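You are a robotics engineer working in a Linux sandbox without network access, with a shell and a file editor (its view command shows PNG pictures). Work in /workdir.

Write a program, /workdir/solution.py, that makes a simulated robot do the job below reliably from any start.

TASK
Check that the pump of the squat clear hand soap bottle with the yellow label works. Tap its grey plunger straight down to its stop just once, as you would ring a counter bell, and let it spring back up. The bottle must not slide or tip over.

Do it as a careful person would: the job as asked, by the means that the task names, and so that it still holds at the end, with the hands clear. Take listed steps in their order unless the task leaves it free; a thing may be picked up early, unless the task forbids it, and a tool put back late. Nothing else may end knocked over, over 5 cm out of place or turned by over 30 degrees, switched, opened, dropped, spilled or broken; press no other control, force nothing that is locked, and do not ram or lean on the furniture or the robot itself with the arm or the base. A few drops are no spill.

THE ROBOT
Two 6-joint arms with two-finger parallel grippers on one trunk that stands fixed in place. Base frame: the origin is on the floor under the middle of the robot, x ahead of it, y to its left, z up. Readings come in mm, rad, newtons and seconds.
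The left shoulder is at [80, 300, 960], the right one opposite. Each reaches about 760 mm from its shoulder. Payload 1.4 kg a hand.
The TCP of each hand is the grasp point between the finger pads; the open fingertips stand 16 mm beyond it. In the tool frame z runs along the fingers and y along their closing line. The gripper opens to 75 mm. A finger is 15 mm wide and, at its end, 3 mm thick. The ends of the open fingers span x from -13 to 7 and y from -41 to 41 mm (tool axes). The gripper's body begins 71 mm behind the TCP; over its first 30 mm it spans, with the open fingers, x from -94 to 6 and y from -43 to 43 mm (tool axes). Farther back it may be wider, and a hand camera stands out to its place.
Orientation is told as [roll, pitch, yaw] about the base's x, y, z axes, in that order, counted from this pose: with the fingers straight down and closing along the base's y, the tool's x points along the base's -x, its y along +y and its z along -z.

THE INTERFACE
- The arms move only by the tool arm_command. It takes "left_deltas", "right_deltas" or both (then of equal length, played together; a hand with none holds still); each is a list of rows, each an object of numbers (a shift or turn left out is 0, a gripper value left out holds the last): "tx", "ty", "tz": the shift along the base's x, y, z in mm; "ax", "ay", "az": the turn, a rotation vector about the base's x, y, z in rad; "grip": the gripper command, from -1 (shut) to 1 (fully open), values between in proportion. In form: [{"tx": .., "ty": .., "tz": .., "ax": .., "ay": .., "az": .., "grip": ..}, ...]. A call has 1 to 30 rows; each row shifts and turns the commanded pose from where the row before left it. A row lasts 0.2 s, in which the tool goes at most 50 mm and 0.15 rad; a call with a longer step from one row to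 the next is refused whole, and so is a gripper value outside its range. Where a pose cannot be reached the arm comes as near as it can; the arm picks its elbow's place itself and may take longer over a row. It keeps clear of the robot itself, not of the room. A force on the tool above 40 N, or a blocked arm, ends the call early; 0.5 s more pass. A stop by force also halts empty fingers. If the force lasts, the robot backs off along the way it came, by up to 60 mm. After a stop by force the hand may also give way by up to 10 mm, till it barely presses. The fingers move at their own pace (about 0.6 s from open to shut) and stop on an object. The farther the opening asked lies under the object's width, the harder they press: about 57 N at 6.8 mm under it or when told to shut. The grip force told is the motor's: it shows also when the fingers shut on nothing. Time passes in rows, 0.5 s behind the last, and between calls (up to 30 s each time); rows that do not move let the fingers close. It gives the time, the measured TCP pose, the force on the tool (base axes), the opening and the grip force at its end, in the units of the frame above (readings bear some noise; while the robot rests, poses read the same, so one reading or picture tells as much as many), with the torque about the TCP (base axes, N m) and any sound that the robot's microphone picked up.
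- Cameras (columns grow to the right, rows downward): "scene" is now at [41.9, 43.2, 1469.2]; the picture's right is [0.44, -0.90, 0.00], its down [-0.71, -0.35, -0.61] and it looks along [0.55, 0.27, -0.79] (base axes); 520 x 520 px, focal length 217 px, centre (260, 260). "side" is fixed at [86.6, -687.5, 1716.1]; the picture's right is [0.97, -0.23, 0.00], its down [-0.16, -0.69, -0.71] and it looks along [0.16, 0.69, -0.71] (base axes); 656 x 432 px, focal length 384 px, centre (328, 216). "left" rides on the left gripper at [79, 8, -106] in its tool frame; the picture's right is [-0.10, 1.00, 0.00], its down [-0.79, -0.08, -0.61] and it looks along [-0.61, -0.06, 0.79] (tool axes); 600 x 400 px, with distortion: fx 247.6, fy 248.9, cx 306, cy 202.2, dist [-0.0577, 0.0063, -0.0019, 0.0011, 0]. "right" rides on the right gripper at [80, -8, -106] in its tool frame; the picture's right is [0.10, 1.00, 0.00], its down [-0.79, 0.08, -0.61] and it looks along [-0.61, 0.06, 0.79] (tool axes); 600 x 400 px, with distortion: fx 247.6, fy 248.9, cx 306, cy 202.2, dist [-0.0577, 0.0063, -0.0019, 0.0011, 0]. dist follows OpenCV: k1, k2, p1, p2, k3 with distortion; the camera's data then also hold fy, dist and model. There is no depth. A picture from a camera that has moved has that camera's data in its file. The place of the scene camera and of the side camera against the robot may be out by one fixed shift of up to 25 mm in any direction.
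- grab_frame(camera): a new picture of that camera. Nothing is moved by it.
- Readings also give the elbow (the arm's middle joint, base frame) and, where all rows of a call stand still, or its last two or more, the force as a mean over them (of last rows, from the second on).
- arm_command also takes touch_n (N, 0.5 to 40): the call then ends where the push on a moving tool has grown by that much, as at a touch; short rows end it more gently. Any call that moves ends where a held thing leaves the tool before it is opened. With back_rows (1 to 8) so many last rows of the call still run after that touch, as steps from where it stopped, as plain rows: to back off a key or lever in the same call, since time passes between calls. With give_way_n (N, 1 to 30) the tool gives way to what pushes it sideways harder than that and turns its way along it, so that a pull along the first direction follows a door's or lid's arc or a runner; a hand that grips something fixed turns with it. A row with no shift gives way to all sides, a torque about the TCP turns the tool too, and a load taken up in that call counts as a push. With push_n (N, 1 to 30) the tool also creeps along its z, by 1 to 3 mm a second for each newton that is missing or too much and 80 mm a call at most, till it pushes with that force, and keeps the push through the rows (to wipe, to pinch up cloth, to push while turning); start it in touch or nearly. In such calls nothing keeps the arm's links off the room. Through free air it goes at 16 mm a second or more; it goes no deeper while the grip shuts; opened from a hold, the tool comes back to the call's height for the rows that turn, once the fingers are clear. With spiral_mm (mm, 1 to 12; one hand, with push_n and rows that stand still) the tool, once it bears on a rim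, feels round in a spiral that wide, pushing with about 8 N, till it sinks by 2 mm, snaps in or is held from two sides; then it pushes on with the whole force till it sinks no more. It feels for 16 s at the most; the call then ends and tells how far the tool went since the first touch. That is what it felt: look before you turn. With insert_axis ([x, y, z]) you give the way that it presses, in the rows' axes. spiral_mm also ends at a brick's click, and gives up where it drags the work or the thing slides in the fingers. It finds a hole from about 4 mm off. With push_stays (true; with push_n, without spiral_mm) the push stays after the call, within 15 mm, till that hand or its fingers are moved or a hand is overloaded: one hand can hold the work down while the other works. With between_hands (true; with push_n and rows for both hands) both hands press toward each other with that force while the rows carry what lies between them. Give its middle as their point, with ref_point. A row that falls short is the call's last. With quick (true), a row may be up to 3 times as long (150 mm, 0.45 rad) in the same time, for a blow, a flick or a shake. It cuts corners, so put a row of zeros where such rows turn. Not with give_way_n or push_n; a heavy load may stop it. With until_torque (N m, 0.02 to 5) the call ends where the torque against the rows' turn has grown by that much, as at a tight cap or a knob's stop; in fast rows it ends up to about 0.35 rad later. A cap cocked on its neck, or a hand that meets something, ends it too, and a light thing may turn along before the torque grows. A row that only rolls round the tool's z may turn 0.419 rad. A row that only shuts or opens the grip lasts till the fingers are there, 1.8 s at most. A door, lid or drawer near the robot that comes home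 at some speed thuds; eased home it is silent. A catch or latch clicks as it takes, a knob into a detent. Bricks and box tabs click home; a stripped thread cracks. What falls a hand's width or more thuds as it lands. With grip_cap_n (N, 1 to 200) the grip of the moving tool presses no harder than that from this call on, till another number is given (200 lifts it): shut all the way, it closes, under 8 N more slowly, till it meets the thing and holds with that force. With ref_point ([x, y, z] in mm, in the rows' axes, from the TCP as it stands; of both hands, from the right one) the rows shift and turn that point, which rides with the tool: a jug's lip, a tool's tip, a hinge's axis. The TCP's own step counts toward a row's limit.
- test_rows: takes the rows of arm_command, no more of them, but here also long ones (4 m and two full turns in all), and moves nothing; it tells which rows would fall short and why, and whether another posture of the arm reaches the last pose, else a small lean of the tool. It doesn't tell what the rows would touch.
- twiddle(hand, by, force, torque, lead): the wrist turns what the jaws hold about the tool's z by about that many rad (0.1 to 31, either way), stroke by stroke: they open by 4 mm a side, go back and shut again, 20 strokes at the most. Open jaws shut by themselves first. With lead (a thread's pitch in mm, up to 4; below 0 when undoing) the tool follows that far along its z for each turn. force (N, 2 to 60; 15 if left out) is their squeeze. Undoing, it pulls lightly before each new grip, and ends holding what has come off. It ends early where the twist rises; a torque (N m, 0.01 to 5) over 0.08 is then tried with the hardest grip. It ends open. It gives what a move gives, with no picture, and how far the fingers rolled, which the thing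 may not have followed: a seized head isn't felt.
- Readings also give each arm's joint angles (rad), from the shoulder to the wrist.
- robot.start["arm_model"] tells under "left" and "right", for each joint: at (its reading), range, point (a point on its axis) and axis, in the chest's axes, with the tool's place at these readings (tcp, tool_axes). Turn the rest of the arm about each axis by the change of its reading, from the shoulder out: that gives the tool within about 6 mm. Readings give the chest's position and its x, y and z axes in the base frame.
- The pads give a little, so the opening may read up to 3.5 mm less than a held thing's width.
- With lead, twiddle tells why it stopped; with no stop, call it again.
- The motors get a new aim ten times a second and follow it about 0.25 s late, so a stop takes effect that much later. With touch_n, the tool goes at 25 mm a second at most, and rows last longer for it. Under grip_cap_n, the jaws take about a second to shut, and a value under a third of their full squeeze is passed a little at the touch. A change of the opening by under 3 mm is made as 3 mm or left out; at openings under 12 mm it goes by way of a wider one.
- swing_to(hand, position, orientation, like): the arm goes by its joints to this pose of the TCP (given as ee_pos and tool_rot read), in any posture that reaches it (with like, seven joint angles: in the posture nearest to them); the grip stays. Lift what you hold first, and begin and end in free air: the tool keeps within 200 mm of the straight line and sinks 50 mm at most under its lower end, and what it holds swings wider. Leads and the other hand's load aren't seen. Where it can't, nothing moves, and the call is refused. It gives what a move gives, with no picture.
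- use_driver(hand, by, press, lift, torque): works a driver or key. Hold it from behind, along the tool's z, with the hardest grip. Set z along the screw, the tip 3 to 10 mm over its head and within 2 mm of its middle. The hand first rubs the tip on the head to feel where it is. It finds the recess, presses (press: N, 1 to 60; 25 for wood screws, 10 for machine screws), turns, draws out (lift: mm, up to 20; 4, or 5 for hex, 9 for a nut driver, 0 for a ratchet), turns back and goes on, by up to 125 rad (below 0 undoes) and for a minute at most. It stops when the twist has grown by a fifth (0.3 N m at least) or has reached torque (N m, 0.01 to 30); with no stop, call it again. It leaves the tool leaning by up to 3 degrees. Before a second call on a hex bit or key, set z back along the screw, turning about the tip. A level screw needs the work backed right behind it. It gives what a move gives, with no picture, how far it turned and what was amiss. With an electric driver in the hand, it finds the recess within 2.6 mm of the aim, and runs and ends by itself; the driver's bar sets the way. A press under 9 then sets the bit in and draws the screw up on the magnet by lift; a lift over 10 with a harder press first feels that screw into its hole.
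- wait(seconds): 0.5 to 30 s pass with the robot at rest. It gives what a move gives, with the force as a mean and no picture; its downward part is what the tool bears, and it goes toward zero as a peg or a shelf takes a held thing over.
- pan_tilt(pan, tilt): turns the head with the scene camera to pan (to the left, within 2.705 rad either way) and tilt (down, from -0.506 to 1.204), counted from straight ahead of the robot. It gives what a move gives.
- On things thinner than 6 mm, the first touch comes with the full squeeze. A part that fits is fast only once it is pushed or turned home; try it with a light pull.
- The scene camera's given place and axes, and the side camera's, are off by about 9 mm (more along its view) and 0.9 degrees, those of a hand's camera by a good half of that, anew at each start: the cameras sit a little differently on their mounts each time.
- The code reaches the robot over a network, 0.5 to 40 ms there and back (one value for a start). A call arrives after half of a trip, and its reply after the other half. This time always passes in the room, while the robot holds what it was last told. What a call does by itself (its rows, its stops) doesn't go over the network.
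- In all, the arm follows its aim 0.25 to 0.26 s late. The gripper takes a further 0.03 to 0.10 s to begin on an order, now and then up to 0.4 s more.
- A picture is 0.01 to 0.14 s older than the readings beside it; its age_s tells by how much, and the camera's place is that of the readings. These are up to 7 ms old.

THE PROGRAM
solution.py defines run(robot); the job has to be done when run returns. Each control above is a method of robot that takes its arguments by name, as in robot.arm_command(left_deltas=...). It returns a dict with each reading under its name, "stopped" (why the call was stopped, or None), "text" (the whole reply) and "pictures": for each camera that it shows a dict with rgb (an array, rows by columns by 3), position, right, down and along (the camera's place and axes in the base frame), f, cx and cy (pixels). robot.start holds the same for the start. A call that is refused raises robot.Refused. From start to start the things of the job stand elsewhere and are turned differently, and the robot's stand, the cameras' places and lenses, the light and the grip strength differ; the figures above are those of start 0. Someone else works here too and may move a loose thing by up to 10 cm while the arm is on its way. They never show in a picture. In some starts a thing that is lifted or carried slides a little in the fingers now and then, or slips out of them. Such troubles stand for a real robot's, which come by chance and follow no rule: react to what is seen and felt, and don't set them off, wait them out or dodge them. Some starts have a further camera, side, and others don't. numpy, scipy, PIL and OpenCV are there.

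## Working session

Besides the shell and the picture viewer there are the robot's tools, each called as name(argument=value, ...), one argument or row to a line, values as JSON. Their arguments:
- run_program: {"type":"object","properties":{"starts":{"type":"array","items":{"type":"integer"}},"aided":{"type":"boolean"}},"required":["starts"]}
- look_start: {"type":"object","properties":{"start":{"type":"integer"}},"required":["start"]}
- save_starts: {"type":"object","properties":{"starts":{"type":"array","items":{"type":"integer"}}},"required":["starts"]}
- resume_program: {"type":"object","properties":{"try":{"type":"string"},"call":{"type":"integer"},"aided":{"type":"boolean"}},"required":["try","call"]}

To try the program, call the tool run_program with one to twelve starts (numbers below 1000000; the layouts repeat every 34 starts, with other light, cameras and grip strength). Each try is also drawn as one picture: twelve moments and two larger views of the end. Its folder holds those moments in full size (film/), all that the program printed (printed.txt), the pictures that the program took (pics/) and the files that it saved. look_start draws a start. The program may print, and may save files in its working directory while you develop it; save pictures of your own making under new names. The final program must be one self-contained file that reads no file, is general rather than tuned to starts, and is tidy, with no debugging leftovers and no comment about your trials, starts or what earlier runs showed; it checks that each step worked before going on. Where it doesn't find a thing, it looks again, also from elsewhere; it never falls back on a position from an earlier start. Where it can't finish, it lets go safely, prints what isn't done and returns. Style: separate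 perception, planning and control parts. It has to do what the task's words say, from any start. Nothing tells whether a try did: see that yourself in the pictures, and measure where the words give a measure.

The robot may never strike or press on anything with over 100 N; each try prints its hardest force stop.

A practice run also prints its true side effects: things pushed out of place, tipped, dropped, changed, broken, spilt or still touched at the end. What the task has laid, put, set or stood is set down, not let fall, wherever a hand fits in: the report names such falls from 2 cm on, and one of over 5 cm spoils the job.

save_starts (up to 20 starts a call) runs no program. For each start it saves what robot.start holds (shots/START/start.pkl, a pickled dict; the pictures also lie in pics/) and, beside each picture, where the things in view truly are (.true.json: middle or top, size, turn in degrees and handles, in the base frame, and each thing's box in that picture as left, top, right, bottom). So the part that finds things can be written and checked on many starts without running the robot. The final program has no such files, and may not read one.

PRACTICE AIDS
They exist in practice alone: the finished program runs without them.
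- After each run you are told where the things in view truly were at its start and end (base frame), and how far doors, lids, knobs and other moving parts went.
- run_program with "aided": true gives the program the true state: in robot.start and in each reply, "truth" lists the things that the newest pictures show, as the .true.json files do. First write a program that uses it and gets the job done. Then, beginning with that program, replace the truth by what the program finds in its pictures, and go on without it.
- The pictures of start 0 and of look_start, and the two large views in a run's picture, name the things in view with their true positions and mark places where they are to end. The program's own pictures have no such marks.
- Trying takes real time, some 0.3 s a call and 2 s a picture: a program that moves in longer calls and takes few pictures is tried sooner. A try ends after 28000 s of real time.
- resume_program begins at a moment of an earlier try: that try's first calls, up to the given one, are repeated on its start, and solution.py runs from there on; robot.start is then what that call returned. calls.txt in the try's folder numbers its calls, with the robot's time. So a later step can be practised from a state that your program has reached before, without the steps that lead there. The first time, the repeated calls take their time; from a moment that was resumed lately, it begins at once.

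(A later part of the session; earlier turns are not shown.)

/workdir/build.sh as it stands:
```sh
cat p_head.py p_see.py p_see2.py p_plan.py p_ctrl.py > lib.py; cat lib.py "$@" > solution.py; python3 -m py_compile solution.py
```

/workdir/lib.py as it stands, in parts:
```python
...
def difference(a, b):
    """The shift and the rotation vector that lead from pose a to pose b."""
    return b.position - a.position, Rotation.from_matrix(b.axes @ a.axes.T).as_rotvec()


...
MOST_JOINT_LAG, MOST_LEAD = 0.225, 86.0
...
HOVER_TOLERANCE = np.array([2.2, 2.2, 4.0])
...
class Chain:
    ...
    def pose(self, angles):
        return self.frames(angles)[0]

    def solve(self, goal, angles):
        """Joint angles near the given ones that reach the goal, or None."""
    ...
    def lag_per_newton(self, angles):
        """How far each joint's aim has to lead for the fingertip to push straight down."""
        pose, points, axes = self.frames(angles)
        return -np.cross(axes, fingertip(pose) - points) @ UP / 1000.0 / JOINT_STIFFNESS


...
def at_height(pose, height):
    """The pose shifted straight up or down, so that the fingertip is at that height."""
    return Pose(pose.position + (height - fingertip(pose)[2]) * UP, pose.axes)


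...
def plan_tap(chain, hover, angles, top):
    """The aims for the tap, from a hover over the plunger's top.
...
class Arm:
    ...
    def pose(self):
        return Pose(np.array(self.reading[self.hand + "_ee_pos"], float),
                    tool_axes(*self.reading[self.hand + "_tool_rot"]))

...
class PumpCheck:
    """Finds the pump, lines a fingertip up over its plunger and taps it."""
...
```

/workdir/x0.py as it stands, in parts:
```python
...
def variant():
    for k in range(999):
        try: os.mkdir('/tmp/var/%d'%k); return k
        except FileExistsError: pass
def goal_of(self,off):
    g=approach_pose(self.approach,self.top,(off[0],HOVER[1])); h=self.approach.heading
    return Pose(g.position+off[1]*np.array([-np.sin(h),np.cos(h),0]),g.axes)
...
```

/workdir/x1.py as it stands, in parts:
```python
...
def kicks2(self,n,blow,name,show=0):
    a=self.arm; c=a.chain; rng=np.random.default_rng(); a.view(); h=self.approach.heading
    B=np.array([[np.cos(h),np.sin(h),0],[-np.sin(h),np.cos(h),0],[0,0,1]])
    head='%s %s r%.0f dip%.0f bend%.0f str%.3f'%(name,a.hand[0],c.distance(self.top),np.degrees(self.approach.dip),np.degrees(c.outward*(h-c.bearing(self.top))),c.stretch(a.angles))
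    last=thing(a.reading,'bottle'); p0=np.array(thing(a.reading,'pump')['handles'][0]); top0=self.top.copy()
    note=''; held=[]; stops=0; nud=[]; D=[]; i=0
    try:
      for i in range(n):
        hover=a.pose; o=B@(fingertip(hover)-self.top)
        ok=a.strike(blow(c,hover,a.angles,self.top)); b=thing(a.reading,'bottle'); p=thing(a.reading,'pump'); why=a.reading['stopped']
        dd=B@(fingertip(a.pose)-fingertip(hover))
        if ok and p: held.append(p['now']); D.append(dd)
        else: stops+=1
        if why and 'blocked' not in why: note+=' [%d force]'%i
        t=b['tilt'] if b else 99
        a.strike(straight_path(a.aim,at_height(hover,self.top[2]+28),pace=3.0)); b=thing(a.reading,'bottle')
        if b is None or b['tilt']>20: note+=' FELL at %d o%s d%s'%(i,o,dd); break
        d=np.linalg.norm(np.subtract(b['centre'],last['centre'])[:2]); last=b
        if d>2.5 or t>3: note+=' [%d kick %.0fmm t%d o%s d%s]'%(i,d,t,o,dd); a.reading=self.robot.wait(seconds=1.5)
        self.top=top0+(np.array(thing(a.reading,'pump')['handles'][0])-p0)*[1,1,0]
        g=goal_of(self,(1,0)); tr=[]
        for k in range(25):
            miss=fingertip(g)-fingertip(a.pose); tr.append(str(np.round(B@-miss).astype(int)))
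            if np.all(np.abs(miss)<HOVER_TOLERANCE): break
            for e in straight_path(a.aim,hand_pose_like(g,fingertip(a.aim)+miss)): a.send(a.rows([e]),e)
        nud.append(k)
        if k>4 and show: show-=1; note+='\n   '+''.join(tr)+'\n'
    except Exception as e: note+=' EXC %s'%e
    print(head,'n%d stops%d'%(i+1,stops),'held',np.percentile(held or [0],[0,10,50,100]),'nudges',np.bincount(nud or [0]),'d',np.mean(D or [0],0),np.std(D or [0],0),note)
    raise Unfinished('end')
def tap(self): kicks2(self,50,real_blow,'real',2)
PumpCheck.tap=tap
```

run_program(
  starts=[31,55,59,68],
  aided=true,
)

```text
start 31: the program ran to its end; ended at 127 s after 148 calls; force stops 1, the hardest at 40 N; side effects: clear soap tipped; spilled 28 ml or g; clear soap was pushed out of place; something was spilt; picture: runs/054_start31/film.png
truly, at the start (base frame, mm): grey hand soap pump middle [671.0, -38.0, 1074.0], slid to -0.0 (shut 0.0, open 12.0); hand soap bottle middle [673.0, -39.0, 980.0], turned -111.0 degrees; utensil drawer middle [557.0, -373.0, 748.0], slid to 0.0 (shut 0.0, open 400.0); odds drawer middle [557.0, 174.0, 748.0], slid to 0.0 (shut 0.0, open 400.0)
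truly, at the end (base frame, mm): grey hand soap pump middle [872.0, -109.0, 925.0], slid to -0.0 (shut 0.0, open 12.0); hand soap bottle middle [783.0, -78.0, 930.0], turned -109.0 degrees; odds drawer middle [557.0, 174.0, 748.0], slid to 0.0 (shut 0.0, open 400.0)
truly, parts that move: grey hand soap pump slides from 0 (shut) to 12 (open) mm: -0 at the start, -0 to 10.1 on the way, -0 at the end; utensil drawer slides from 0 (shut) to 400 (open) mm: 0 at the start, 0 to 0 on the way, 0 at the end; odds drawer slides from 0 (shut) to 400 (open) mm: 0 at the start, 0 to 0 on the way, 0 at the end
real r r664 dip12 bend23 str0.960 n20 stops1 held [ 7.2  7.9  8.8 10.1] nudges [0 2 7 4 3 1 1 0 0 1] d [  0.1  -1.5 -23.2] [1.7 1.7 2.1] 
   [ 1 -3 28][  4   1 -18][-1 -1 -4][-2 -1 23][ 4  3 -5][ 1  0 -8][-3 -1 -4][-4 -1 18][ 0  0 -8][-1 -1  3]

   [-1 -4 15][ 4  2 -8][ 1  0 -4][-1  0 12][ 1  0 -8][-1  0  3]
 [19 force] FELL at 19 o[1.7 0.6 6.9] d[ -23.8  -14.6 -110.2]
Not done: end

start 55: the program ran to its end; ended at 255 s after 278 calls; force stops 0; side effects: spilled 28 ml or g; clear soap was pushed out of place; something was spilt; picture: runs/054_start55/film.png
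truly, at the start (base frame, mm): grey hand soap pump middle [678.0, 60.0, 1074.0], slid to -0.0 (shut 0.0, open 12.0); hand soap bottle middle [679.0, 62.0, 980.0], turned -13.0 degrees; odds drawer middle [507.0, 174.0, 748.0], slid to 0.0 (shut 0.0, open 400.0); utensil drawer middle [507.0, -373.0, 748.0], slid to 0.0 (shut 0.0, open 400.0)
truly, at the end (base frame, mm): grey hand soap pump middle [685.0, 43.0, 1074.0], slid to -0.0 (shut 0.0, open 12.0); hand soap bottle middle [684.0, 46.0, 980.0], turned 20.0 degrees; utensil drawer middle [507.0, -373.0, 748.0], slid to 0.0 (shut 0.0, open 400.0)
truly, parts that move: grey hand soap pump slides from 0 (shut) to 12 (open) mm: -0 at the start, -0 to 11 on the way, -0 at the end; odds drawer slides from 0 (shut) to 400 (open) mm: 0 at the start, 0 to 0 on the way, 0 at the end; utensil drawer slides from 0 (shut) to 400 (open) mm: 0 at the start, 0 to 0 on the way, 0 at the end
real l r664 dip12 bend23 str0.949 n50 stops0 held [ 0.   7.8  8.9 11. ] nudges [ 0  9 21  9  1  4  2  2  1  1] d [ -0.7   0.9 -22.8] [ 4.2  3.3 14.1] 
   [-2  1 22][ 2 -1 -5][ 1 -1 -7][-1  1 -5][-1  1 13][ 0  0 -4]

   [ 0  1 17][ 2 -1 -5][ 0 -1 -4][-1  1 -4][-1  1 10][ 0  0 -4]
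 [29 kick 17mm t1 o[-0.2 -0.2 12.4] d[ -23.7   16.1 -120.5]]
Not done: end

start 59: the program ran to its end; ended at 317 s after 363 calls; force stops 0; side effects: spilled 28 ml or g; something was spilt; picture: runs/054_start59/film.png
truly, at the start (base frame, mm): grey hand soap pump middle [683.0, 15.0, 1074.0], slid to -0.0 (shut 0.0, open 12.0); hand soap bottle middle [683.0, 18.0, 980.0], turned 5.0 degrees; utensil drawer middle [557.0, -323.0, 748.0], slid to 0.0 (shut 0.0, open 400.0); odds drawer middle [557.0, 224.0, 748.0], slid to 0.0 (shut 0.0, open 400.0)
truly, at the end (base frame, mm): grey hand soap pump middle [675.0, 24.0, 1074.0], slid to -0.0 (shut 0.0, open 12.0); hand soap bottle middle [675.0, 26.0, 980.0], turned 6.0 degrees; utensil drawer middle [557.0, -323.0, 748.0], slid to 0.0 (shut 0.0, open 400.0)
truly, parts that move: grey hand soap pump slides from 0 (shut) to 12 (open) mm: -0 at the start, -0 to 12 on the way, -0 at the end; utensil drawer slides from 0 (shut) to 400 (open) mm: 0 at the start, 0 to 0 on the way, 0 at the end; odds drawer slides from 0 (shut) to 400 (open) mm: 0 at the start, 0 to 0 on the way, 0 at the end
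real l r690 dip12 bend17 str0.969 n50 stops17 held [ 7.1  7.4  8.9 12. ] nudges [ 0  8 18  6  2  4  0  1  1  5  2  0  1  0  1  0  1] d [  0.9  -0.9 -20.5] [3.3 2.4 2.7] 
   [-5  2 13][-1 -1  9][ 2  0 -2][ 2  0 -2][ 2  0 -6][ 1  1 -4]

   [ 0 -2 20][ 3  0 -1][-1  0 -6][-3  1 -1][-2  1 13][0 1 3]
 [14 kick 3mm t2 o[ 1.2  1.4 12.7] d[ -1.2   3.6 -22.3]] [15 kick 3mm t0 o[ 0.6 -1.2 13.1] d[ 4.9  1.  -7.5]]
Not done: end

start 68: the program ran to its end; ended at 227 s after 232 calls; force stops 0; side effects: spilled 28 ml or g; something was spilt; picture: runs/054_start68/film.png
truly, at the start (base frame, mm): grey hand soap pump middle [380.0, 193.0, 1074.0], slid to -0.0 (shut 0.0, open 12.0); hand soap bottle middle [378.0, 192.0, 980.0], turned 113.0 degrees; odds drawer middle [507.0, 174.0, 748.0], slid to 0.0 (shut 0.0, open 400.0); utensil drawer middle [507.0, -373.0, 748.0], slid to 0.0 (shut 0.0, open 400.0)
truly, at the end (base frame, mm): grey hand soap pump middle [380.0, 194.0, 1074.0], slid to -0.0 (shut 0.0, open 12.0); hand soap bottle middle [378.0, 193.0, 980.0], turned 112.0 degrees; odds drawer middle [507.0, 174.0, 748.0], slid to 0.0 (shut 0.0, open 400.0)
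truly, parts that move: grey hand soap pump slides from 0 (shut) to 12 (open) mm: -0 at the start, -0 to 12 on the way, -0 at the end; odds drawer slides from 0 (shut) to 400 (open) mm: 0 at the start, 0 to 0 on the way, 0 at the end; utensil drawer slides from 0 (shut) to 400 (open) mm: 0 at the start, 0 to 0 on the way, 0 at the end
real r r583 dip12 bend-56 str0.968 n50 stops0 held [12. 12. 12. 12.] nudges [ 0 19 16 11  2  2] d [ -0.5  -4.7 -25.5] [0.8 1.2 2. ] 
   [-1 -2 21][ 1 -2 -4][ 0 -2 -5][-1  1 -5][ 0  2 10][ 1  1 -1]

   [-1 -2  5][-2  1 20][ 1 -2 -8][ 0  0 -8][0 1 8][0 1 3]

Not done: end
```

```bash
cd /workdir && python3 - <<'EOF'
s=open('x1.py').read()
s=s[:s.index('def tap(self)')]
open('x0.py','a').write('\n'+s)
open('x1.py','w').write('''
V=variant()%3
TAP_DIPS=np.radians([8.0])
def capped(most):
    def blow(c,hover,angles,top):
        global TAP_FORCE
        bottom=c.solve(at_height(hover,top[2]-12),angles); lag=c.lag_per_newton(bottom)
        per=np.linalg.norm(difference(c.pose(bottom),c.pose(bottom+lag))[0])
        TAP_FORCE=min(15,most/per); return plan_tap(c,hover,angles,top).blow
    return blow
def tap(self):
    if V==1: kicks2(self,130,capped(135),'cap135')
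    else: kicks2(self,130,real_blow,'real')
PumpCheck.tap=tap
''')
EOF
rm -rf /tmp/var; mkdir /tmp/var; sh build.sh x0.py x1.py
```

```text
(no output)
```

run_program(
  starts=[31,55,65,21,59,25],
  aided=true,
)

```text
start 31: the program ran to its end; ended at 565 s after 603 calls; force stops 0; side effects: spilled 28 ml or g; something was spilt; picture: runs/055_start31/film.png
truly, at the start (base frame, mm): grey hand soap pump middle [671.0, -38.0, 1074.0], slid to -0.0 (shut 0.0, open 12.0); hand soap bottle middle [673.0, -39.0, 980.0], turned -111.0 degrees; utensil drawer middle [557.0, -373.0, 748.0], slid to 0.0 (shut 0.0, open 400.0); odds drawer middle [557.0, 174.0, 748.0], slid to 0.0 (shut 0.0, open 400.0)
truly, at the end (base frame, mm): grey hand soap pump middle [670.0, -38.0, 1074.0], slid to -0.0 (shut 0.0, open 12.0); hand soap bottle middle [673.0, -39.0, 980.0], turned -113.0 degrees; odds drawer middle [557.0, 174.0, 748.0], slid to 0.0 (shut 0.0, open 400.0)
truly, parts that move: grey hand soap pump slides from 0 (shut) to 12 (open) mm: -0 at the start, -0 to 11.4 on the way, -0 at the end; utensil drawer slides from 0 (shut) to 400 (open) mm: 0 at the start, 0 to 0 on the way, 0 at the end; odds drawer slides from 0 (shut) to 400 (open) mm: 0 at the start, 0 to 0 on the way, 0 at the end
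real r r663 dip8 bend31 str0.955 n130 stops0 held [ 8.2  8.6  9.7 11.4] nudges [ 2 20 75 20  7  3  2  0  0  0  0  1] d [ -0.2  -1.9 -23.9] [1.9 1.8 2.3] 
Not done: end

start 55: the program ran to its end; ended at 579 s after 634 calls; force stops 0; side effects: spilled 28 ml or g; something was spilt; picture: runs/055_start55/film.png
truly, at the start (base frame, mm): grey hand soap pump middle [678.0, 60.0, 1074.0], slid to -0.0 (shut 0.0, open 12.0); hand soap bottle middle [679.0, 62.0, 980.0], turned -13.0 degrees; odds drawer middle [507.0, 174.0, 748.0], slid to 0.0 (shut 0.0, open 400.0); utensil drawer middle [507.0, -373.0, 748.0], slid to 0.0 (shut 0.0, open 400.0)
truly, at the end (base frame, mm): grey hand soap pump middle [678.0, 59.0, 1074.0], slid to -0.0 (shut 0.0, open 12.0); hand soap bottle middle [678.0, 62.0, 980.0], turned -12.0 degrees; utensil drawer middle [507.0, -373.0, 748.0], slid to 0.0 (shut 0.0, open 400.0)
truly, parts that move: grey hand soap pump slides from 0 (shut) to 12 (open) mm: -0 at the start, -0 to 11.3 on the way, -0 at the end; odds drawer slides from 0 (shut) to 400 (open) mm: 0 at the start, 0 to 0 on the way, 0 at the end; utensil drawer slides from 0 (shut) to 400 (open) mm: 0 at the start, 0 to 0 on the way, 0 at the end
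cap135 l r661 dip8 bend31 str0.945 n130 stops0 held [ 7.6  8.5  9.4 11.3] nudges [ 0 25 51 31  7  9  4  3] d [  0.3   0.2 -22.1] [2.  2.1 2.3] 
Not done: end

start 65: the program ran to its end; ended at 551 s after 598 calls; force stops 0; side effects: spilled 28 ml or g; something was spilt; picture: runs/055_start65/film.png
truly, at the start (base frame, mm): grey hand soap pump middle [671.0, -38.0, 1074.0], slid to -0.0 (shut 0.0, open 12.0); hand soap bottle middle [673.0, -39.0, 980.0], turned -111.0 degrees; utensil drawer middle [557.0, -373.0, 748.0], slid to 0.0 (shut 0.0, open 400.0); odds drawer middle [557.0, 174.0, 748.0], slid to 0.0 (shut 0.0, open 400.0)
truly, at the end (base frame, mm): grey hand soap pump middle [670.0, -38.0, 1074.0], slid to -0.0 (shut 0.0, open 12.0); hand soap bottle middle [673.0, -39.0, 980.0], turned -113.0 degrees; odds drawer middle [557.0, 174.0, 748.0], slid to 0.0 (shut 0.0, open 400.0)
truly, parts that move: grey hand soap pump slides from 0 (shut) to 12 (open) mm: -0 at the start, -0 to 11.2 on the way, -0 at the end; utensil drawer slides from 0 (shut) to 400 (open) mm: 0 at the start, 0 to 0 on the way, 0 at the end; odds drawer slides from 0 (shut) to 400 (open) mm: 0 at the start, 0 to 0 on the way, 0 at the end
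real r r663 dip8 bend31 str0.956 n130 stops0 held [ 8.3  9.   9.8 11.2] nudges [ 0 21 73 26  4  0  5  1] d [  0.1  -1.5 -23.6] [1.9 1.6 2.3] 
Not done: end

start 21: the program ran to its end; ended at 208 s after 232 calls; force stops 0; side effects: clear soap tipped; spilled 28 ml or g; clear soap was pushed out of place; something was spilt; picture: runs/055_start21/film.png
truly, at the start (base frame, mm): grey hand soap pump middle [678.0, 60.0, 1074.0], slid to -0.0 (shut 0.0, open 12.0); hand soap bottle middle [679.0, 62.0, 980.0], turned -13.0 degrees; odds drawer middle [507.0, 174.0, 748.0], slid to 0.0 (shut 0.0, open 400.0); utensil drawer middle [507.0, -373.0, 748.0], slid to 0.0 (shut 0.0, open 400.0)
truly, at the end (base frame, mm): grey hand soap pump middle [714.0, -121.0, 941.0], slid to -0.0 (shut 0.0, open 12.0); hand soap bottle middle [697.0, -29.0, 935.0], turned 10.0 degrees; utensil drawer middle [507.0, -373.0, 748.0], slid to 0.0 (shut 0.0, open 400.0)
truly, parts that move: grey hand soap pump slides from 0 (shut) to 12 (open) mm: -0 at the start, -0 to 11.1 on the way, -0 at the end; odds drawer slides from 0 (shut) to 400 (open) mm: 0 at the start, 0 to 0 on the way, 0 at the end; utensil drawer slides from 0 (shut) to 400 (open) mm: 0 at the start, 0 to 0 on the way, 0 at the end
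real l r662 dip8 bend31 str0.948 n42 stops0 held [ 0.   8.2  9.2 11.1] nudges [ 0  5 15 12  7  1  1] d [ -0.1   1.3 -25.4] [ 3.4  4.7 16.4]  FELL at 41 o[ 0.2 -0.7 12.9] d[ -15.8   22.8 -129.5]
Not done: end

start 59: the program ran to its end; ended at 759 s after 862 calls; force stops 0; side effects: spilled 28 ml or g; something was spilt; picture: runs/055_start59/film.png
truly, at the start (base frame, mm): grey hand soap pump middle [683.0, 15.0, 1074.0], slid to -0.0 (shut 0.0, open 12.0); hand soap bottle middle [683.0, 18.0, 980.0], turned 5.0 degrees; utensil drawer middle [557.0, -323.0, 748.0], slid to 0.0 (shut 0.0, open 400.0); odds drawer middle [557.0, 224.0, 748.0], slid to 0.0 (shut 0.0, open 400.0)
truly, at the end (base frame, mm): grey hand soap pump middle [681.0, 18.0, 1074.0], slid to -0.0 (shut 0.0, open 12.0); hand soap bottle middle [680.0, 21.0, 980.0], turned 11.0 degrees; utensil drawer middle [557.0, -323.0, 748.0], slid to 0.0 (shut 0.0, open 400.0)
truly, parts that move: grey hand soap pump slides from 0 (shut) to 12 (open) mm: -0 at the start, -0 to 12 on the way, -0 at the end; utensil drawer slides from 0 (shut) to 400 (open) mm: 0 at the start, 0 to 0 on the way, 0 at the end; odds drawer slides from 0 (shut) to 400 (open) mm: 0 at the start, 0 to 0 on the way, 0 at the end
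real l r690 dip8 bend26 str0.963 n130 stops53 held [ 7.6  8.5 10.  12. ] nudges [ 6 13 21 17 22 23 10  8  3  2  1  2  0  0  0  1  0  0  0  0  0  0  0  0  1] d [ -0.7  -0.5 -22.5] [3.4 3.7 3.2]  [6 kick 0mm t4 o[-0.6  1.5 12.4] d[  7.4  -4.6 -25.1]] [103 kick 1mm t4 o[ 1.9 -2.   6.1] d[  3.6  -8.2 -21.3]]
Not done: end

start 25: the program ran to its end; ended at 627 s after 692 calls; force stops 0; side effects: spilled 28 ml or g; something was spilt; picture: runs/055_start25/film.png
truly, at the start (base frame, mm): grey hand soap pump middle [683.0, 15.0, 1074.0], slid to -0.0 (shut 0.0, open 12.0); hand soap bottle middle [683.0, 18.0, 980.0], turned 5.0 degrees; utensil drawer middle [557.0, -323.0, 748.0], slid to 0.0 (shut 0.0, open 400.0); odds drawer middle [557.0, 224.0, 748.0], slid to 0.0 (shut 0.0, open 400.0)
truly, at the end (base frame, mm): grey hand soap pump middle [686.0, 14.0, 1074.0], slid to -0.0 (shut 0.0, open 12.0); hand soap bottle middle [686.0, 17.0, 980.0], turned 7.0 degrees; utensil drawer middle [557.0, -323.0, 748.0], slid to 0.0 (shut 0.0, open 400.0)
truly, parts that move: grey hand soap pump slides from 0 (shut) to 12 (open) mm: -0 at the start, -0 to 12 on the way, -0 at the end; utensil drawer slides from 0 (shut) to 400 (open) mm: 0 at the start, 0 to 0 on the way, 0 at the end; odds drawer slides from 0 (shut) to 400 (open) mm: 0 at the start, 0 to 0 on the way, 0 at the end
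cap135 l r690 dip8 bend28 str0.972 n130 stops16 held [ 7.7  8.4  9.5 12. ] nudges [ 2 26 50 19 11  6  7  3  3  0  0  2  0  0  0  0  1] d [  0.3  -0.8 -20.8] [1.1 1.2 2.7] 
Not done: end
```

```bash
cd /workdir && python3 - <<'EOF'
s=open('x0.py').read()
s=s.replace("g=goal_of(self,(1,0)); tr=[]","g=at_height(goal_of(self,OFF),self.top[2]+GAP); tr=[]")
s=s.replace("if np.all(np.abs(miss)<HOVER_TOLERANCE): break\n            for e in","if np.all(np.abs(miss)<TOL): break\n            for e in")
s+='''
GAP=10; OFF=(1,0); TOL=HOVER_TOLERANCE
def shaped(parts,most=999,force=15.0):
    def blow(c,hover,angles,top):
        start=c.solve(hover,angles); bottom=c.solve(at_height(hover,top[2]-12),angles); lag=c.lag_per_newton(bottom)
        per=np.linalg.norm(difference(c.pose(bottom),c.pose(bottom+lag))[0]); F=min(force,most/per)
        E=min(12,MOST_JOINT_LAG/np.abs(lag).max(),80/per); P=bottom+F*lag
        return [c.pose(start+p*(P-start)) for p in parts]+[c.pose(bottom+E*lag)]
    return blow
'''
open('x0.py','w').write(s)
open('x1.py','w').write('''
V=variant()%3
TAP_DIPS=np.radians([8.0]); GAP=22; TOL=np.array([2.5,2.5,7])
def tap(self):
    if V==0: kicks2(self,130,shaped([.4,1,1]),'gap22 real')
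    if V==1: kicks2(self,130,shaped([.4,1,1],135),'gap22 cap135')
    if V==2: kicks2(self,130,shaped([.3,.7,1,1],145),'gap22 soft145')
PumpCheck.tap=tap
''')
EOF
rm -rf /tmp/var; mkdir /tmp/var; sh build.sh x0.py x1.py
```

```text
(no output)
```

run_program(
  starts=[21,55,123,157,191,225],
  aided=true,
)

```text
start 21: the program ran to its end; ended at 476 s after 456 calls; force stops 0; side effects: spilled 28 ml or g; something was spilt; picture: runs/056_start21/film.png
truly, at the start (base frame, mm): grey hand soap pump middle [678.0, 60.0, 1074.0], slid to -0.0 (shut 0.0, open 12.0); hand soap bottle middle [679.0, 62.0, 980.0], turned -13.0 degrees; odds drawer middle [507.0, 174.0, 748.0], slid to 0.0 (shut 0.0, open 400.0); utensil drawer middle [507.0, -373.0, 748.0], slid to 0.0 (shut 0.0, open 400.0)
truly, at the end (base frame, mm): grey hand soap pump middle [678.0, 58.0, 1074.0], slid to -0.0 (shut 0.0, open 12.0); hand soap bottle middle [679.0, 61.0, 980.0], turned -11.0 degrees; utensil drawer middle [507.0, -373.0, 748.0], slid to 0.0 (shut 0.0, open 400.0)
truly, parts that move: grey hand soap pump slides from 0 (shut) to 12 (open) mm: -0 at the start, -0 to 10.5 on the way, -0 at the end; odds drawer slides from 0 (shut) to 400 (open) mm: 0 at the start, 0 to 0 on the way, 0 at the end; utensil drawer slides from 0 (shut) to 400 (open) mm: 0 at the start, 0 to 0 on the way, 0 at the end
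gap22 soft145 l r662 dip8 bend31 str0.950 n130 stops0 held [ 7.3  8.2  8.8 10.5] nudges [40 43 36  5  4  1  0  1] d [  0.2  -0.6 -37.1] [1.9 1.9 3.8] 
Not done: end

start 55: the program ran to its end; ended at 305 s after 315 calls; force stops 0; side effects: clear soap tipped; spilled 28 ml or g; clear soap was pushed out of place; something was spilt; picture: runs/056_start55/film.png
truly, at the start (base frame, mm): grey hand soap pump middle [678.0, 60.0, 1074.0], slid to -0.0 (shut 0.0, open 12.0); hand soap bottle middle [679.0, 62.0, 980.0], turned -13.0 degrees; odds drawer middle [507.0, 174.0, 748.0], slid to 0.0 (shut 0.0, open 400.0); utensil drawer middle [507.0, -373.0, 748.0], slid to 0.0 (shut 0.0, open 400.0)
truly, at the end (base frame, mm): grey hand soap pump middle [637.0, -119.0, 941.0], slid to -0.0 (shut 0.0, open 12.0); hand soap bottle middle [659.0, -28.0, 935.0], turned -13.0 degrees; utensil drawer middle [507.0, -373.0, 748.0], slid to 0.0 (shut 0.0, open 400.0)
truly, parts that move: grey hand soap pump slides from 0 (shut) to 12 (open) mm: -0 at the start, -0 to 11.3 on the way, -0 at the end; odds drawer slides from 0 (shut) to 400 (open) mm: 0 at the start, 0 to 0 on the way, 0 at the end; utensil drawer slides from 0 (shut) to 400 (open) mm: 0 at the start, 0 to 0 on the way, 0 at the end
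gap22 real l r662 dip8 bend31 str0.946 n85 stops0 held [ 0.   8.   9.1 11.3] nudges [25 21 32  5  1] d [  0.2  -0.3 -36.7] [2.8 3.2 9.1]  FELL at 84 o[ 1.1 -0.4 19.8] d[  -5.2   15.4 -112.7]
Not done: end

start 123: the program ran to its end; ended at 432 s after 442 calls; force stops 0; side effects: spilled 28 ml or g; something was spilt; picture: runs/056_start123/film.png
truly, at the start (base frame, mm): grey hand soap pump middle [678.0, 60.0, 1074.0], slid to -0.0 (shut 0.0, open 12.0); hand soap bottle middle [679.0, 62.0, 980.0], turned -13.0 degrees; odds drawer middle [507.0, 174.0, 748.0], slid to 0.0 (shut 0.0, open 400.0); utensil drawer middle [507.0, -373.0, 748.0], slid to 0.0 (shut 0.0, open 400.0)
truly, at the end (base frame, mm): grey hand soap pump middle [677.0, 57.0, 1074.0], slid to -0.0 (shut 0.0, open 12.0); hand soap bottle middle [678.0, 59.0, 980.0], turned -11.0 degrees; utensil drawer middle [507.0, -373.0, 748.0], slid to 0.0 (shut 0.0, open 400.0)
truly, parts that move: grey hand soap pump slides from 0 (shut) to 12 (open) mm: -0 at the start, -0 to 10.2 on the way, -0 at the end; odds drawer slides from 0 (shut) to 400 (open) mm: 0 at the start, 0 to 0 on the way, 0 at the end; utensil drawer slides from 0 (shut) to 400 (open) mm: 0 at the start, 0 to 0 on the way, 0 at the end
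gap22 cap135 l r661 dip8 bend31 str0.947 n130 stops0 held [ 7.2  8.3  9.  10.2] nudges [47 29 50  4] d [  1.1  -0.6 -35.5] [1.8 1.7 3.8] 
Not done: end

start 157: the program ran to its end; ended at 107 s after 115 calls; force stops 0; side effects: clear soap tipped; spilled 28 ml or g; clear soap was pushed out of place; something was spilt; picture: runs/056_start157/film.png
truly, at the start (base frame, mm): grey hand soap pump middle [678.0, 60.0, 1074.0], slid to -0.0 (shut 0.0, open 12.0); hand soap bottle middle [679.0, 62.0, 980.0], turned -13.0 degrees; odds drawer middle [507.0, 174.0, 748.0], slid to 0.0 (shut 0.0, open 400.0); utensil drawer middle [507.0, -373.0, 748.0], slid to 0.0 (shut 0.0, open 400.0)
truly, at the end (base frame, mm): grey hand soap pump middle [645.0, -118.0, 941.0], slid to -0.0 (shut 0.0, open 12.0); hand soap bottle middle [663.0, -26.0, 935.0], turned -11.0 degrees; utensil drawer middle [507.0, -373.0, 748.0], slid to 0.0 (shut 0.0, open 400.0)
truly, parts that move: grey hand soap pump slides from 0 (shut) to 12 (open) mm: -0 at the start, -0 to 10.1 on the way, -0 at the end; odds drawer slides from 0 (shut) to 400 (open) mm: 0 at the start, 0 to 0 on the way, 0 at the end; utensil drawer slides from 0 (shut) to 400 (open) mm: 0 at the start, 0 to 0 on the way, 0 at the end
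gap22 real l r662 dip8 bend31 str0.945 n25 stops0 held [ 0.   7.9  9.3 10.1] nudges [ 5 12  4  2  1] d [  0.1   0.8 -37.5] [ 4.2  4.4 15.2]  FELL at 24 o[-0.1  1.5 22.8] d[ -16.8   12.2 -109. ]
Not done: end

start 191: the program ran to its end; ended at 442 s after 411 calls; force stops 0; side effects: spilled 28 ml or g; something was spilt; picture: runs/056_start191/film.png
truly, at the start (base frame, mm): grey hand soap pump middle [678.0, 60.0, 1074.0], slid to -0.0 (shut 0.0, open 12.0); hand soap bottle middle [679.0, 62.0, 980.0], turned -13.0 degrees; odds drawer middle [507.0, 174.0, 748.0], slid to 0.0 (shut 0.0, open 400.0); utensil drawer middle [507.0, -373.0, 748.0], slid to 0.0 (shut 0.0, open 400.0)
truly, at the end (base frame, mm): grey hand soap pump middle [678.0, 59.0, 1074.0], slid to -0.0 (shut 0.0, open 12.0); hand soap bottle middle [679.0, 61.0, 980.0], turned -11.0 degrees; utensil drawer middle [507.0, -373.0, 748.0], slid to 0.0 (shut 0.0, open 400.0)
truly, parts that move: grey hand soap pump slides from 0 (shut) to 12 (open) mm: -0 at the start, -0 to 10.6 on the way, -0 at the end; odds drawer slides from 0 (shut) to 400 (open) mm: 0 at the start, 0 to 0 on the way, 0 at the end; utensil drawer slides from 0 (shut) to 400 (open) mm: 0 at the start, 0 to 0 on the way, 0 at the end
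gap22 soft145 l r662 dip8 bend31 str0.940 n130 stops0 held [ 7.7  8.3  9.  10.6] nudges [51 45 31  1  2] d [  0.5  -0.6 -34.7] [1.4 1.1 4.1] 
Not done: end

start 225: the program ran to its end; ended at 413 s after 399 calls; force stops 0; side effects: spilled 28 ml or g; something was spilt; picture: runs/056_start225/film.png
truly, at the start (base frame, mm): grey hand soap pump middle [678.0, 60.0, 1074.0], slid to -0.0 (shut 0.0, open 12.0); hand soap bottle middle [679.0, 62.0, 980.0], turned -13.0 degrees; odds drawer middle [507.0, 174.0, 748.0], slid to 0.0 (shut 0.0, open 400.0); utensil drawer middle [507.0, -373.0, 748.0], slid to 0.0 (shut 0.0, open 400.0)
truly, at the end (base frame, mm): grey hand soap pump middle [677.0, 56.0, 1074.0], slid to -0.0 (shut 0.0, open 12.0); hand soap bottle middle [677.0, 58.0, 980.0], turned -11.0 degrees; utensil drawer middle [507.0, -373.0, 748.0], slid to 0.0 (shut 0.0, open 400.0)
truly, parts that move: grey hand soap pump slides from 0 (shut) to 12 (open) mm: -0 at the start, -0 to 10.4 on the way, -0 at the end; odds drawer slides from 0 (shut) to 400 (open) mm: 0 at the start, 0 to 0 on the way, 0 at the end; utensil drawer slides from 0 (shut) to 400 (open) mm: 0 at the start, 0 to 0 on the way, 0 at the end
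gap22 cap135 l r662 dip8 bend31 str0.945 n130 stops0 held [ 6.8  8.1  8.8 10.4] nudges [70 16 40  4] d [  0.4  -0.7 -36. ] [0.9 1.1 4.2] 
Not done: end
```

```bash
cd /workdir && cat > x1.py <<'EOF'
V=variant()%6
TAP_DIPS=np.radians([8.0])
def tap(self):
    L=(80,95,110,125,140,165)[V]
    kicks2(self,18,shaped([.3,.7,1,1],L),'soft%d'%L)
PumpCheck.tap=tap
EOF
rm -rf /tmp/var; mkdir /tmp/var; sh build.sh x0.py x1.py
```

```text
(no output)
```

run_program(
  starts=[21,55,123,157,191,225],
  aided=true,
)

```text
start 21: the program ran to its end; ended at 105 s after 114 calls; force stops 0; side effects: spilled 28 ml or g; something was spilt; picture: runs/057_start21/film.png
truly, at the start (base frame, mm): grey hand soap pump middle [678.0, 60.0, 1074.0], slid to -0.0 (shut 0.0, open 12.0); hand soap bottle middle [679.0, 62.0, 980.0], turned -13.0 degrees; odds drawer middle [507.0, 174.0, 748.0], slid to 0.0 (shut 0.0, open 400.0); utensil drawer middle [507.0, -373.0, 748.0], slid to 0.0 (shut 0.0, open 400.0)
truly, at the end (base frame, mm): grey hand soap pump middle [678.0, 59.0, 1074.0], slid to -0.0 (shut 0.0, open 12.0); hand soap bottle middle [679.0, 62.0, 980.0], turned -13.0 degrees; utensil drawer middle [507.0, -373.0, 748.0], slid to 0.0 (shut 0.0, open 400.0)
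truly, parts that move: grey hand soap pump slides from 0 (shut) to 12 (open) mm: -0 at the start, -0 to 10.2 on the way, -0 at the end; odds drawer slides from 0 (shut) to 400 (open) mm: 0 at the start, 0 to 0 on the way, 0 at the end; utensil drawer slides from 0 (shut) to 400 (open) mm: 0 at the start, 0 to 0 on the way, 0 at the end
soft110 l r662 dip8 bend31 str0.946 n18 stops0 held [ 7.9  8.3  9.1 10.2] nudges [0 5 5 5 0 2 1] d [  1.5  -0.7 -20.6] [1.1 1.5 2. ] 
Not done: end

start 55: the program ran to its end; ended at 104 s after 116 calls; force stops 0; side effects: spilled 28 ml or g; something was spilt; picture: runs/057_start55/film.png
truly, at the start (base frame, mm): grey hand soap pump middle [678.0, 60.0, 1074.0], slid to -0.0 (shut 0.0, open 12.0); hand soap bottle middle [679.0, 62.0, 980.0], turned -13.0 degrees; odds drawer middle [507.0, 174.0, 748.0], slid to 0.0 (shut 0.0, open 400.0); utensil drawer middle [507.0, -373.0, 748.0], slid to 0.0 (shut 0.0, open 400.0)
truly, at the end (base frame, mm): grey hand soap pump middle [678.0, 60.0, 1074.0], slid to -0.0 (shut 0.0, open 12.0); hand soap bottle middle [679.0, 62.0, 980.0], turned -13.0 degrees; utensil drawer middle [507.0, -373.0, 748.0], slid to 0.0 (shut 0.0, open 400.0)
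truly, parts that move: grey hand soap pump slides from 0 (shut) to 12 (open) mm: -0 at the start, -0 to 9.5 on the way, -0 at the end; odds drawer slides from 0 (shut) to 400 (open) mm: 0 at the start, 0 to 0 on the way, 0 at the end; utensil drawer slides from 0 (shut) to 400 (open) mm: 0 at the start, 0 to 0 on the way, 0 at the end
soft95 l r662 dip8 bend31 str0.941 n18 stops0 held [8.1 8.3 9.1 9.5] nudges [0 4 7 4 1 2] d [  0.9  -0.7 -20.3] [1.4 1.2 2.5] 
Not done: end

start 123: the program ran to its end; ended at 103 s after 117 calls; force stops 0; side effects: spilled 28 ml or g; something was spilt; picture: runs/057_start123/film.png
truly, at the start (base frame, mm): grey hand soap pump middle [678.0, 60.0, 1074.0], slid to -0.0 (shut 0.0, open 12.0); hand soap bottle middle [679.0, 62.0, 980.0], turned -13.0 degrees; odds drawer middle [507.0, 174.0, 748.0], slid to 0.0 (shut 0.0, open 400.0); utensil drawer middle [507.0, -373.0, 748.0], slid to 0.0 (shut 0.0, open 400.0)
truly, at the end (base frame, mm): grey hand soap pump middle [678.0, 59.0, 1074.0], slid to -0.0 (shut 0.0, open 12.0); hand soap bottle middle [679.0, 62.0, 980.0], turned -13.0 degrees; utensil drawer middle [507.0, -373.0, 748.0], slid to 0.0 (shut 0.0, open 400.0)
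truly, parts that move: grey hand soap pump slides from 0 (shut) to 12 (open) mm: -0 at the start, -0 to 10 on the way, -0 at the end; odds drawer slides from 0 (shut) to 400 (open) mm: 0 at the start, 0 to 0 on the way, 0 at the end; utensil drawer slides from 0 (shut) to 400 (open) mm: 0 at the start, 0 to 0 on the way, 0 at the end
soft125 l r662 dip8 bend31 str0.945 n18 stops0 held [ 8.2  8.6  9.2 10. ] nudges [0 4 8 5 1] d [  0.9  -0.1 -21.4] [1.  1.1 2.4] 
Not done: end

start 157: the program ran to its end; ended at 105 s after 118 calls; force stops 0; side effects: spilled 28 ml or g; something was spilt; picture: runs/057_start157/film.png
truly, at the start (base frame, mm): grey hand soap pump middle [678.0, 60.0, 1074.0], slid to -0.0 (shut 0.0, open 12.0); hand soap bottle middle [679.0, 62.0, 980.0], turned -13.0 degrees; odds drawer middle [507.0, 174.0, 748.0], slid to 0.0 (shut 0.0, open 400.0); utensil drawer middle [507.0, -373.0, 748.0], slid to 0.0 (shut 0.0, open 400.0)
truly, at the end (base frame, mm): grey hand soap pump middle [678.0, 60.0, 1074.0], slid to -0.0 (shut 0.0, open 12.0); hand soap bottle middle [679.0, 62.0, 980.0], turned -12.0 degrees; utensil drawer middle [507.0, -373.0, 748.0], slid to 0.0 (shut 0.0, open 400.0)
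truly, parts that move: grey hand soap pump slides from 0 (shut) to 12 (open) mm: -0 at the start, -0 to 10.4 on the way, -0 at the end; odds drawer slides from 0 (shut) to 400 (open) mm: 0 at the start, 0 to 0 on the way, 0 at the end; utensil drawer slides from 0 (shut) to 400 (open) mm: 0 at the start, 0 to 0 on the way, 0 at the end
soft165 l r662 dip8 bend31 str0.944 n18 stops0 held [ 7.8  8.4  9.1 10.4] nudges [ 0  4 10  1  0  1  2] d [  1.   -1.2 -22.5] [1.8 1.6 2.7] 
Not done: end

start 191: the program ran to its end; ended at 115 s after 130 calls; force stops 0; side effects: spilled 24 ml or g; something was spilt; picture: runs/057_start191/film.png
truly, at the start (base frame, mm): grey hand soap pump middle [678.0, 60.0, 1074.0], slid to -0.0 (shut 0.0, open 12.0); hand soap bottle middle [679.0, 62.0, 980.0], turned -13.0 degrees; odds drawer middle [507.0, 174.0, 748.0], slid to 0.0 (shut 0.0, open 400.0); utensil drawer middle [507.0, -373.0, 748.0], slid to 0.0 (shut 0.0, open 400.0)
truly, at the end (base frame, mm): grey hand soap pump middle [678.0, 60.0, 1074.0], slid to -0.0 (shut 0.0, open 12.0); hand soap bottle middle [679.0, 62.0, 980.0], turned -13.0 degrees; utensil drawer middle [507.0, -373.0, 748.0], slid to 0.0 (shut 0.0, open 400.0)
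truly, parts that move: grey hand soap pump slides from 0 (shut) to 12 (open) mm: -0 at the start, -0 to 9.5 on the way, -0 at the end; odds drawer slides from 0 (shut) to 400 (open) mm: 0 at the start, 0 to 0 on the way, 0 at the end; utensil drawer slides from 0 (shut) to 400 (open) mm: 0 at the start, 0 to 0 on the way, 0 at the end
soft80 l r662 dip8 bend31 str0.948 n18 stops0 held [8.1 8.2 8.8 9.5] nudges [0 2 6 3 2 3 1 0 1] d [  0.5  -1.7 -21.3] [1.2 1.3 2.4] 
Not done: end

start 225: the program ran to its end; ended at 104 s after 115 calls; force stops 0; side effects: spilled 28 ml or g; something was spilt; picture: runs/057_start225/film.png
truly, at the start (base frame, mm): grey hand soap pump middle [678.0, 60.0, 1074.0], slid to -0.0 (shut 0.0, open 12.0); hand soap bottle middle [679.0, 62.0, 980.0], turned -13.0 degrees; odds drawer middle [507.0, 174.0, 748.0], slid to 0.0 (shut 0.0, open 400.0); utensil drawer middle [507.0, -373.0, 748.0], slid to 0.0 (shut 0.0, open 400.0)
truly, at the end (base frame, mm): grey hand soap pump middle [678.0, 60.0, 1074.0], slid to -0.0 (shut 0.0, open 12.0); hand soap bottle middle [679.0, 62.0, 980.0], turned -13.0 degrees; utensil drawer middle [507.0, -373.0, 748.0], slid to 0.0 (shut 0.0, open 400.0)
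truly, parts that move: grey hand soap pump slides from 0 (shut) to 12 (open) mm: -0 at the start, -0 to 10.2 on the way, -0 at the end; odds drawer slides from 0 (shut) to 400 (open) mm: 0 at the start, 0 to 0 on the way, 0 at the end; utensil drawer slides from 0 (shut) to 400 (open) mm: 0 at the start, 0 to 0 on the way, 0 at the end
soft140 l r662 dip8 bend31 str0.945 n18 stops0 held [ 8.1  8.7  9.1 10.2] nudges [0 3 9 4 2] d [  0.3  -1.  -20.4] [0.6 0.8 2.3] 
Not done: end
```

```bash
cd /workdir && sed -i 's/kicks2(self,18,/kicks2(self,15,/' x1.py; rm -rf /tmp/var; mkdir /tmp/var; sh build.sh x0.py x1.py
```

```text
(no output)
```

run_program(
  starts=[21,55,123,157,191,225],
  aided=true,
)

```text
start 21: the program ran to its end; ended at 86 s after 93 calls; force stops 0; side effects: spilled 24 ml or g; something was spilt; picture: runs/058_start21/film.png
truly, at the start (base frame, mm): grey hand soap pump middle [678.0, 60.0, 1074.0], slid to -0.0 (shut 0.0, open 12.0); hand soap bottle middle [679.0, 62.0, 980.0], turned -13.0 degrees; odds drawer middle [507.0, 174.0, 748.0], slid to 0.0 (shut 0.0, open 400.0); utensil drawer middle [507.0, -373.0, 748.0], slid to 0.0 (shut 0.0, open 400.0)
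truly, at the end (base frame, mm): grey hand soap pump middle [678.0, 59.0, 1074.0], slid to -0.0 (shut 0.0, open 12.0); hand soap bottle middle [679.0, 62.0, 980.0], turned -13.0 degrees; utensil drawer middle [507.0, -373.0, 748.0], slid to 0.0 (shut 0.0, open 400.0)
truly, parts that move: grey hand soap pump slides from 0 (shut) to 12 (open) mm: -0 at the start, -0 to 10.6 on the way, -0 at the end; odds drawer slides from 0 (shut) to 400 (open) mm: 0 at the start, 0 to 0 on the way, 0 at the end; utensil drawer slides from 0 (shut) to 400 (open) mm: 0 at the start, 0 to 0 on the way, 0 at the end
soft95 l r661 dip8 bend35 str0.962 n15 stops0 held [ 8.6  8.8  9.2 10.6] nudges [0 3 9 1 0 1 1] d [  1.7  -0.6 -22.1] [1.2 1.3 2. ] 
Not done: end

start 55: the program ran to its end; ended at 90 s after 106 calls; force stops 0; side effects: spilled 24 ml or g; something was spilt; picture: runs/058_start55/film.png
truly, at the start (base frame, mm): grey hand soap pump middle [678.0, 60.0, 1074.0], slid to -0.0 (shut 0.0, open 12.0); hand soap bottle middle [679.0, 62.0, 980.0], turned -13.0 degrees; odds drawer middle [507.0, 174.0, 748.0], slid to 0.0 (shut 0.0, open 400.0); utensil drawer middle [507.0, -373.0, 748.0], slid to 0.0 (shut 0.0, open 400.0)
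truly, at the end (base frame, mm): grey hand soap pump middle [678.0, 60.0, 1074.0], slid to -0.0 (shut 0.0, open 12.0); hand soap bottle middle [679.0, 62.0, 980.0], turned -13.0 degrees; utensil drawer middle [507.0, -373.0, 748.0], slid to 0.0 (shut 0.0, open 400.0)
truly, parts that move: grey hand soap pump slides from 0 (shut) to 12 (open) mm: -0 at the start, -0 to 10.1 on the way, -0 at the end; odds drawer slides from 0 (shut) to 400 (open) mm: 0 at the start, 0 to 0 on the way, 0 at the end; utensil drawer slides from 0 (shut) to 400 (open) mm: 0 at the start, 0 to 0 on the way, 0 at the end
soft110 l r662 dip8 bend31 str0.945 n15 stops0 held [ 8.1  8.5  9.  10.1] nudges [0 3 8 3 0 1] d [  0.   -1.1 -21.4] [1.2 1.2 2.4] 
Not done: end

start 123: the program ran to its end; ended at 88 s after 100 calls; force stops 0; side effects: spilled 24 ml or g; something was spilt; picture: runs/058_start123/film.png
truly, at the start (base frame, mm): grey hand soap pump middle [678.0, 60.0, 1074.0], slid to -0.0 (shut 0.0, open 12.0); hand soap bottle middle [679.0, 62.0, 980.0], turned -13.0 degrees; odds drawer middle [507.0, 174.0, 748.0], slid to 0.0 (shut 0.0, open 400.0); utensil drawer middle [507.0, -373.0, 748.0], slid to 0.0 (shut 0.0, open 400.0)
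truly, at the end (base frame, mm): grey hand soap pump middle [678.0, 60.0, 1074.0], slid to -0.0 (shut 0.0, open 12.0); hand soap bottle middle [679.0, 62.0, 980.0], turned -13.0 degrees; utensil drawer middle [507.0, -373.0, 748.0], slid to 0.0 (shut 0.0, open 400.0)
truly, parts that move: grey hand soap pump slides from 0 (shut) to 12 (open) mm: -0 at the start, -0 to 9.7 on the way, -0 at the end; odds drawer slides from 0 (shut) to 400 (open) mm: 0 at the start, 0 to 0 on the way, 0 at the end; utensil drawer slides from 0 (shut) to 400 (open) mm: 0 at the start, 0 to 0 on the way, 0 at the end
soft125 l r661 dip8 bend31 str0.943 n15 stops0 held [8.1 8.3 9.2 9.7] nudges [0 2 7 4 2] d [  0.2   0.2 -20.8] [0.9 1.1 2.1] 
Not done: end

start 157: the program ran to its end; ended at 87 s after 97 calls; force stops 0; side effects: spilled 25 ml or g; something was spilt; picture: runs/058_start157/film.png
truly, at the start (base frame, mm): grey hand soap pump middle [678.0, 60.0, 1074.0], slid to -0.0 (shut 0.0, open 12.0); hand soap bottle middle [679.0, 62.0, 980.0], turned -13.0 degrees; odds drawer middle [507.0, 174.0, 748.0], slid to 0.0 (shut 0.0, open 400.0); utensil drawer middle [507.0, -373.0, 748.0], slid to 0.0 (shut 0.0, open 400.0)
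truly, at the end (base frame, mm): grey hand soap pump middle [678.0, 59.0, 1074.0], slid to -0.0 (shut 0.0, open 12.0); hand soap bottle middle [679.0, 62.0, 980.0], turned -13.0 degrees; utensil drawer middle [507.0, -373.0, 748.0], slid to 0.0 (shut 0.0, open 400.0)
truly, parts that move: grey hand soap pump slides from 0 (shut) to 12 (open) mm: -0 at the start, -0 to 10.7 on the way, -0 at the end; odds drawer slides from 0 (shut) to 400 (open) mm: 0 at the start, 0 to 0 on the way, 0 at the end; utensil drawer slides from 0 (shut) to 400 (open) mm: 0 at the start, 0 to 0 on the way, 0 at the end
soft165 l r662 dip8 bend31 str0.948 n15 stops0 held [ 8.3  8.4  9.1 10.7] nudges [0 5 6 3 0 0 0 1] d [  1.3   0.5 -21.1] [2.1 2.  1.8] 
Not done: end

start 191: the program ran to its end; ended at 88 s after 96 calls; force stops 0; side effects: spilled 20 ml or g; something was spilt; picture: runs/058_start191/film.png
truly, at the start (base frame, mm): grey hand soap pump middle [678.0, 60.0, 1074.0], slid to -0.0 (shut 0.0, open 12.0); hand soap bottle middle [679.0, 62.0, 980.0], turned -13.0 degrees; odds drawer middle [507.0, 174.0, 748.0], slid to 0.0 (shut 0.0, open 400.0); utensil drawer middle [507.0, -373.0, 748.0], slid to 0.0 (shut 0.0, open 400.0)
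truly, at the end (base frame, mm): grey hand soap pump middle [678.0, 60.0, 1074.0], slid to -0.0 (shut 0.0, open 12.0); hand soap bottle middle [679.0, 62.0, 980.0], turned -13.0 degrees; utensil drawer middle [507.0, -373.0, 748.0], slid to 0.0 (shut 0.0, open 400.0)
truly, parts that move: grey hand soap pump slides from 0 (shut) to 12 (open) mm: -0 at the start, -0 to 9.4 on the way, -0 at the end; odds drawer slides from 0 (shut) to 400 (open) mm: 0 at the start, 0 to 0 on the way, 0 at the end; utensil drawer slides from 0 (shut) to 400 (open) mm: 0 at the start, 0 to 0 on the way, 0 at the end
soft80 l r662 dip8 bend31 str0.951 n15 stops0 held [7.6 8.3 8.8 9.4] nudges [0 1 7 7] d [  0.8  -2.1 -21.9] [1.  0.9 2.5] 
Not done: end

start 225: the program ran to its end; ended at 90 s after 97 calls; force stops 0; side effects: spilled 23 ml or g; something was spilt; picture: runs/058_start225/film.png
truly, at the start (base frame, mm): grey hand soap pump middle [678.0, 60.0, 1074.0], slid to -0.0 (shut 0.0, open 12.0); hand soap bottle middle [679.0, 62.0, 980.0], turned -13.0 degrees; odds drawer middle [507.0, 174.0, 748.0], slid to 0.0 (shut 0.0, open 400.0); utensil drawer middle [507.0, -373.0, 748.0], slid to 0.0 (shut 0.0, open 400.0)
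truly, at the end (base frame, mm): grey hand soap pump middle [678.0, 60.0, 1074.0], slid to -0.0 (shut 0.0, open 12.0); hand soap bottle middle [679.0, 62.0, 980.0], turned -13.0 degrees; utensil drawer middle [507.0, -373.0, 748.0], slid to 0.0 (shut 0.0, open 400.0)
truly, parts that move: grey hand soap pump slides from 0 (shut) to 12 (open) mm: -0 at the start, -0 to 9.8 on the way, -0 at the end; odds drawer slides from 0 (shut) to 400 (open) mm: 0 at the start, 0 to 0 on the way, 0 at the end; utensil drawer slides from 0 (shut) to 400 (open) mm: 0 at the start, 0 to 0 on the way, 0 at the end
soft140 l r661 dip8 bend31 str0.945 n15 stops0 held [8.3 8.4 8.9 9.8] nudges [0 3 8 2 1 0 1] d [  0.3   0.1 -20. ] [0.9 0.7 1.7] 
Not done: end
```

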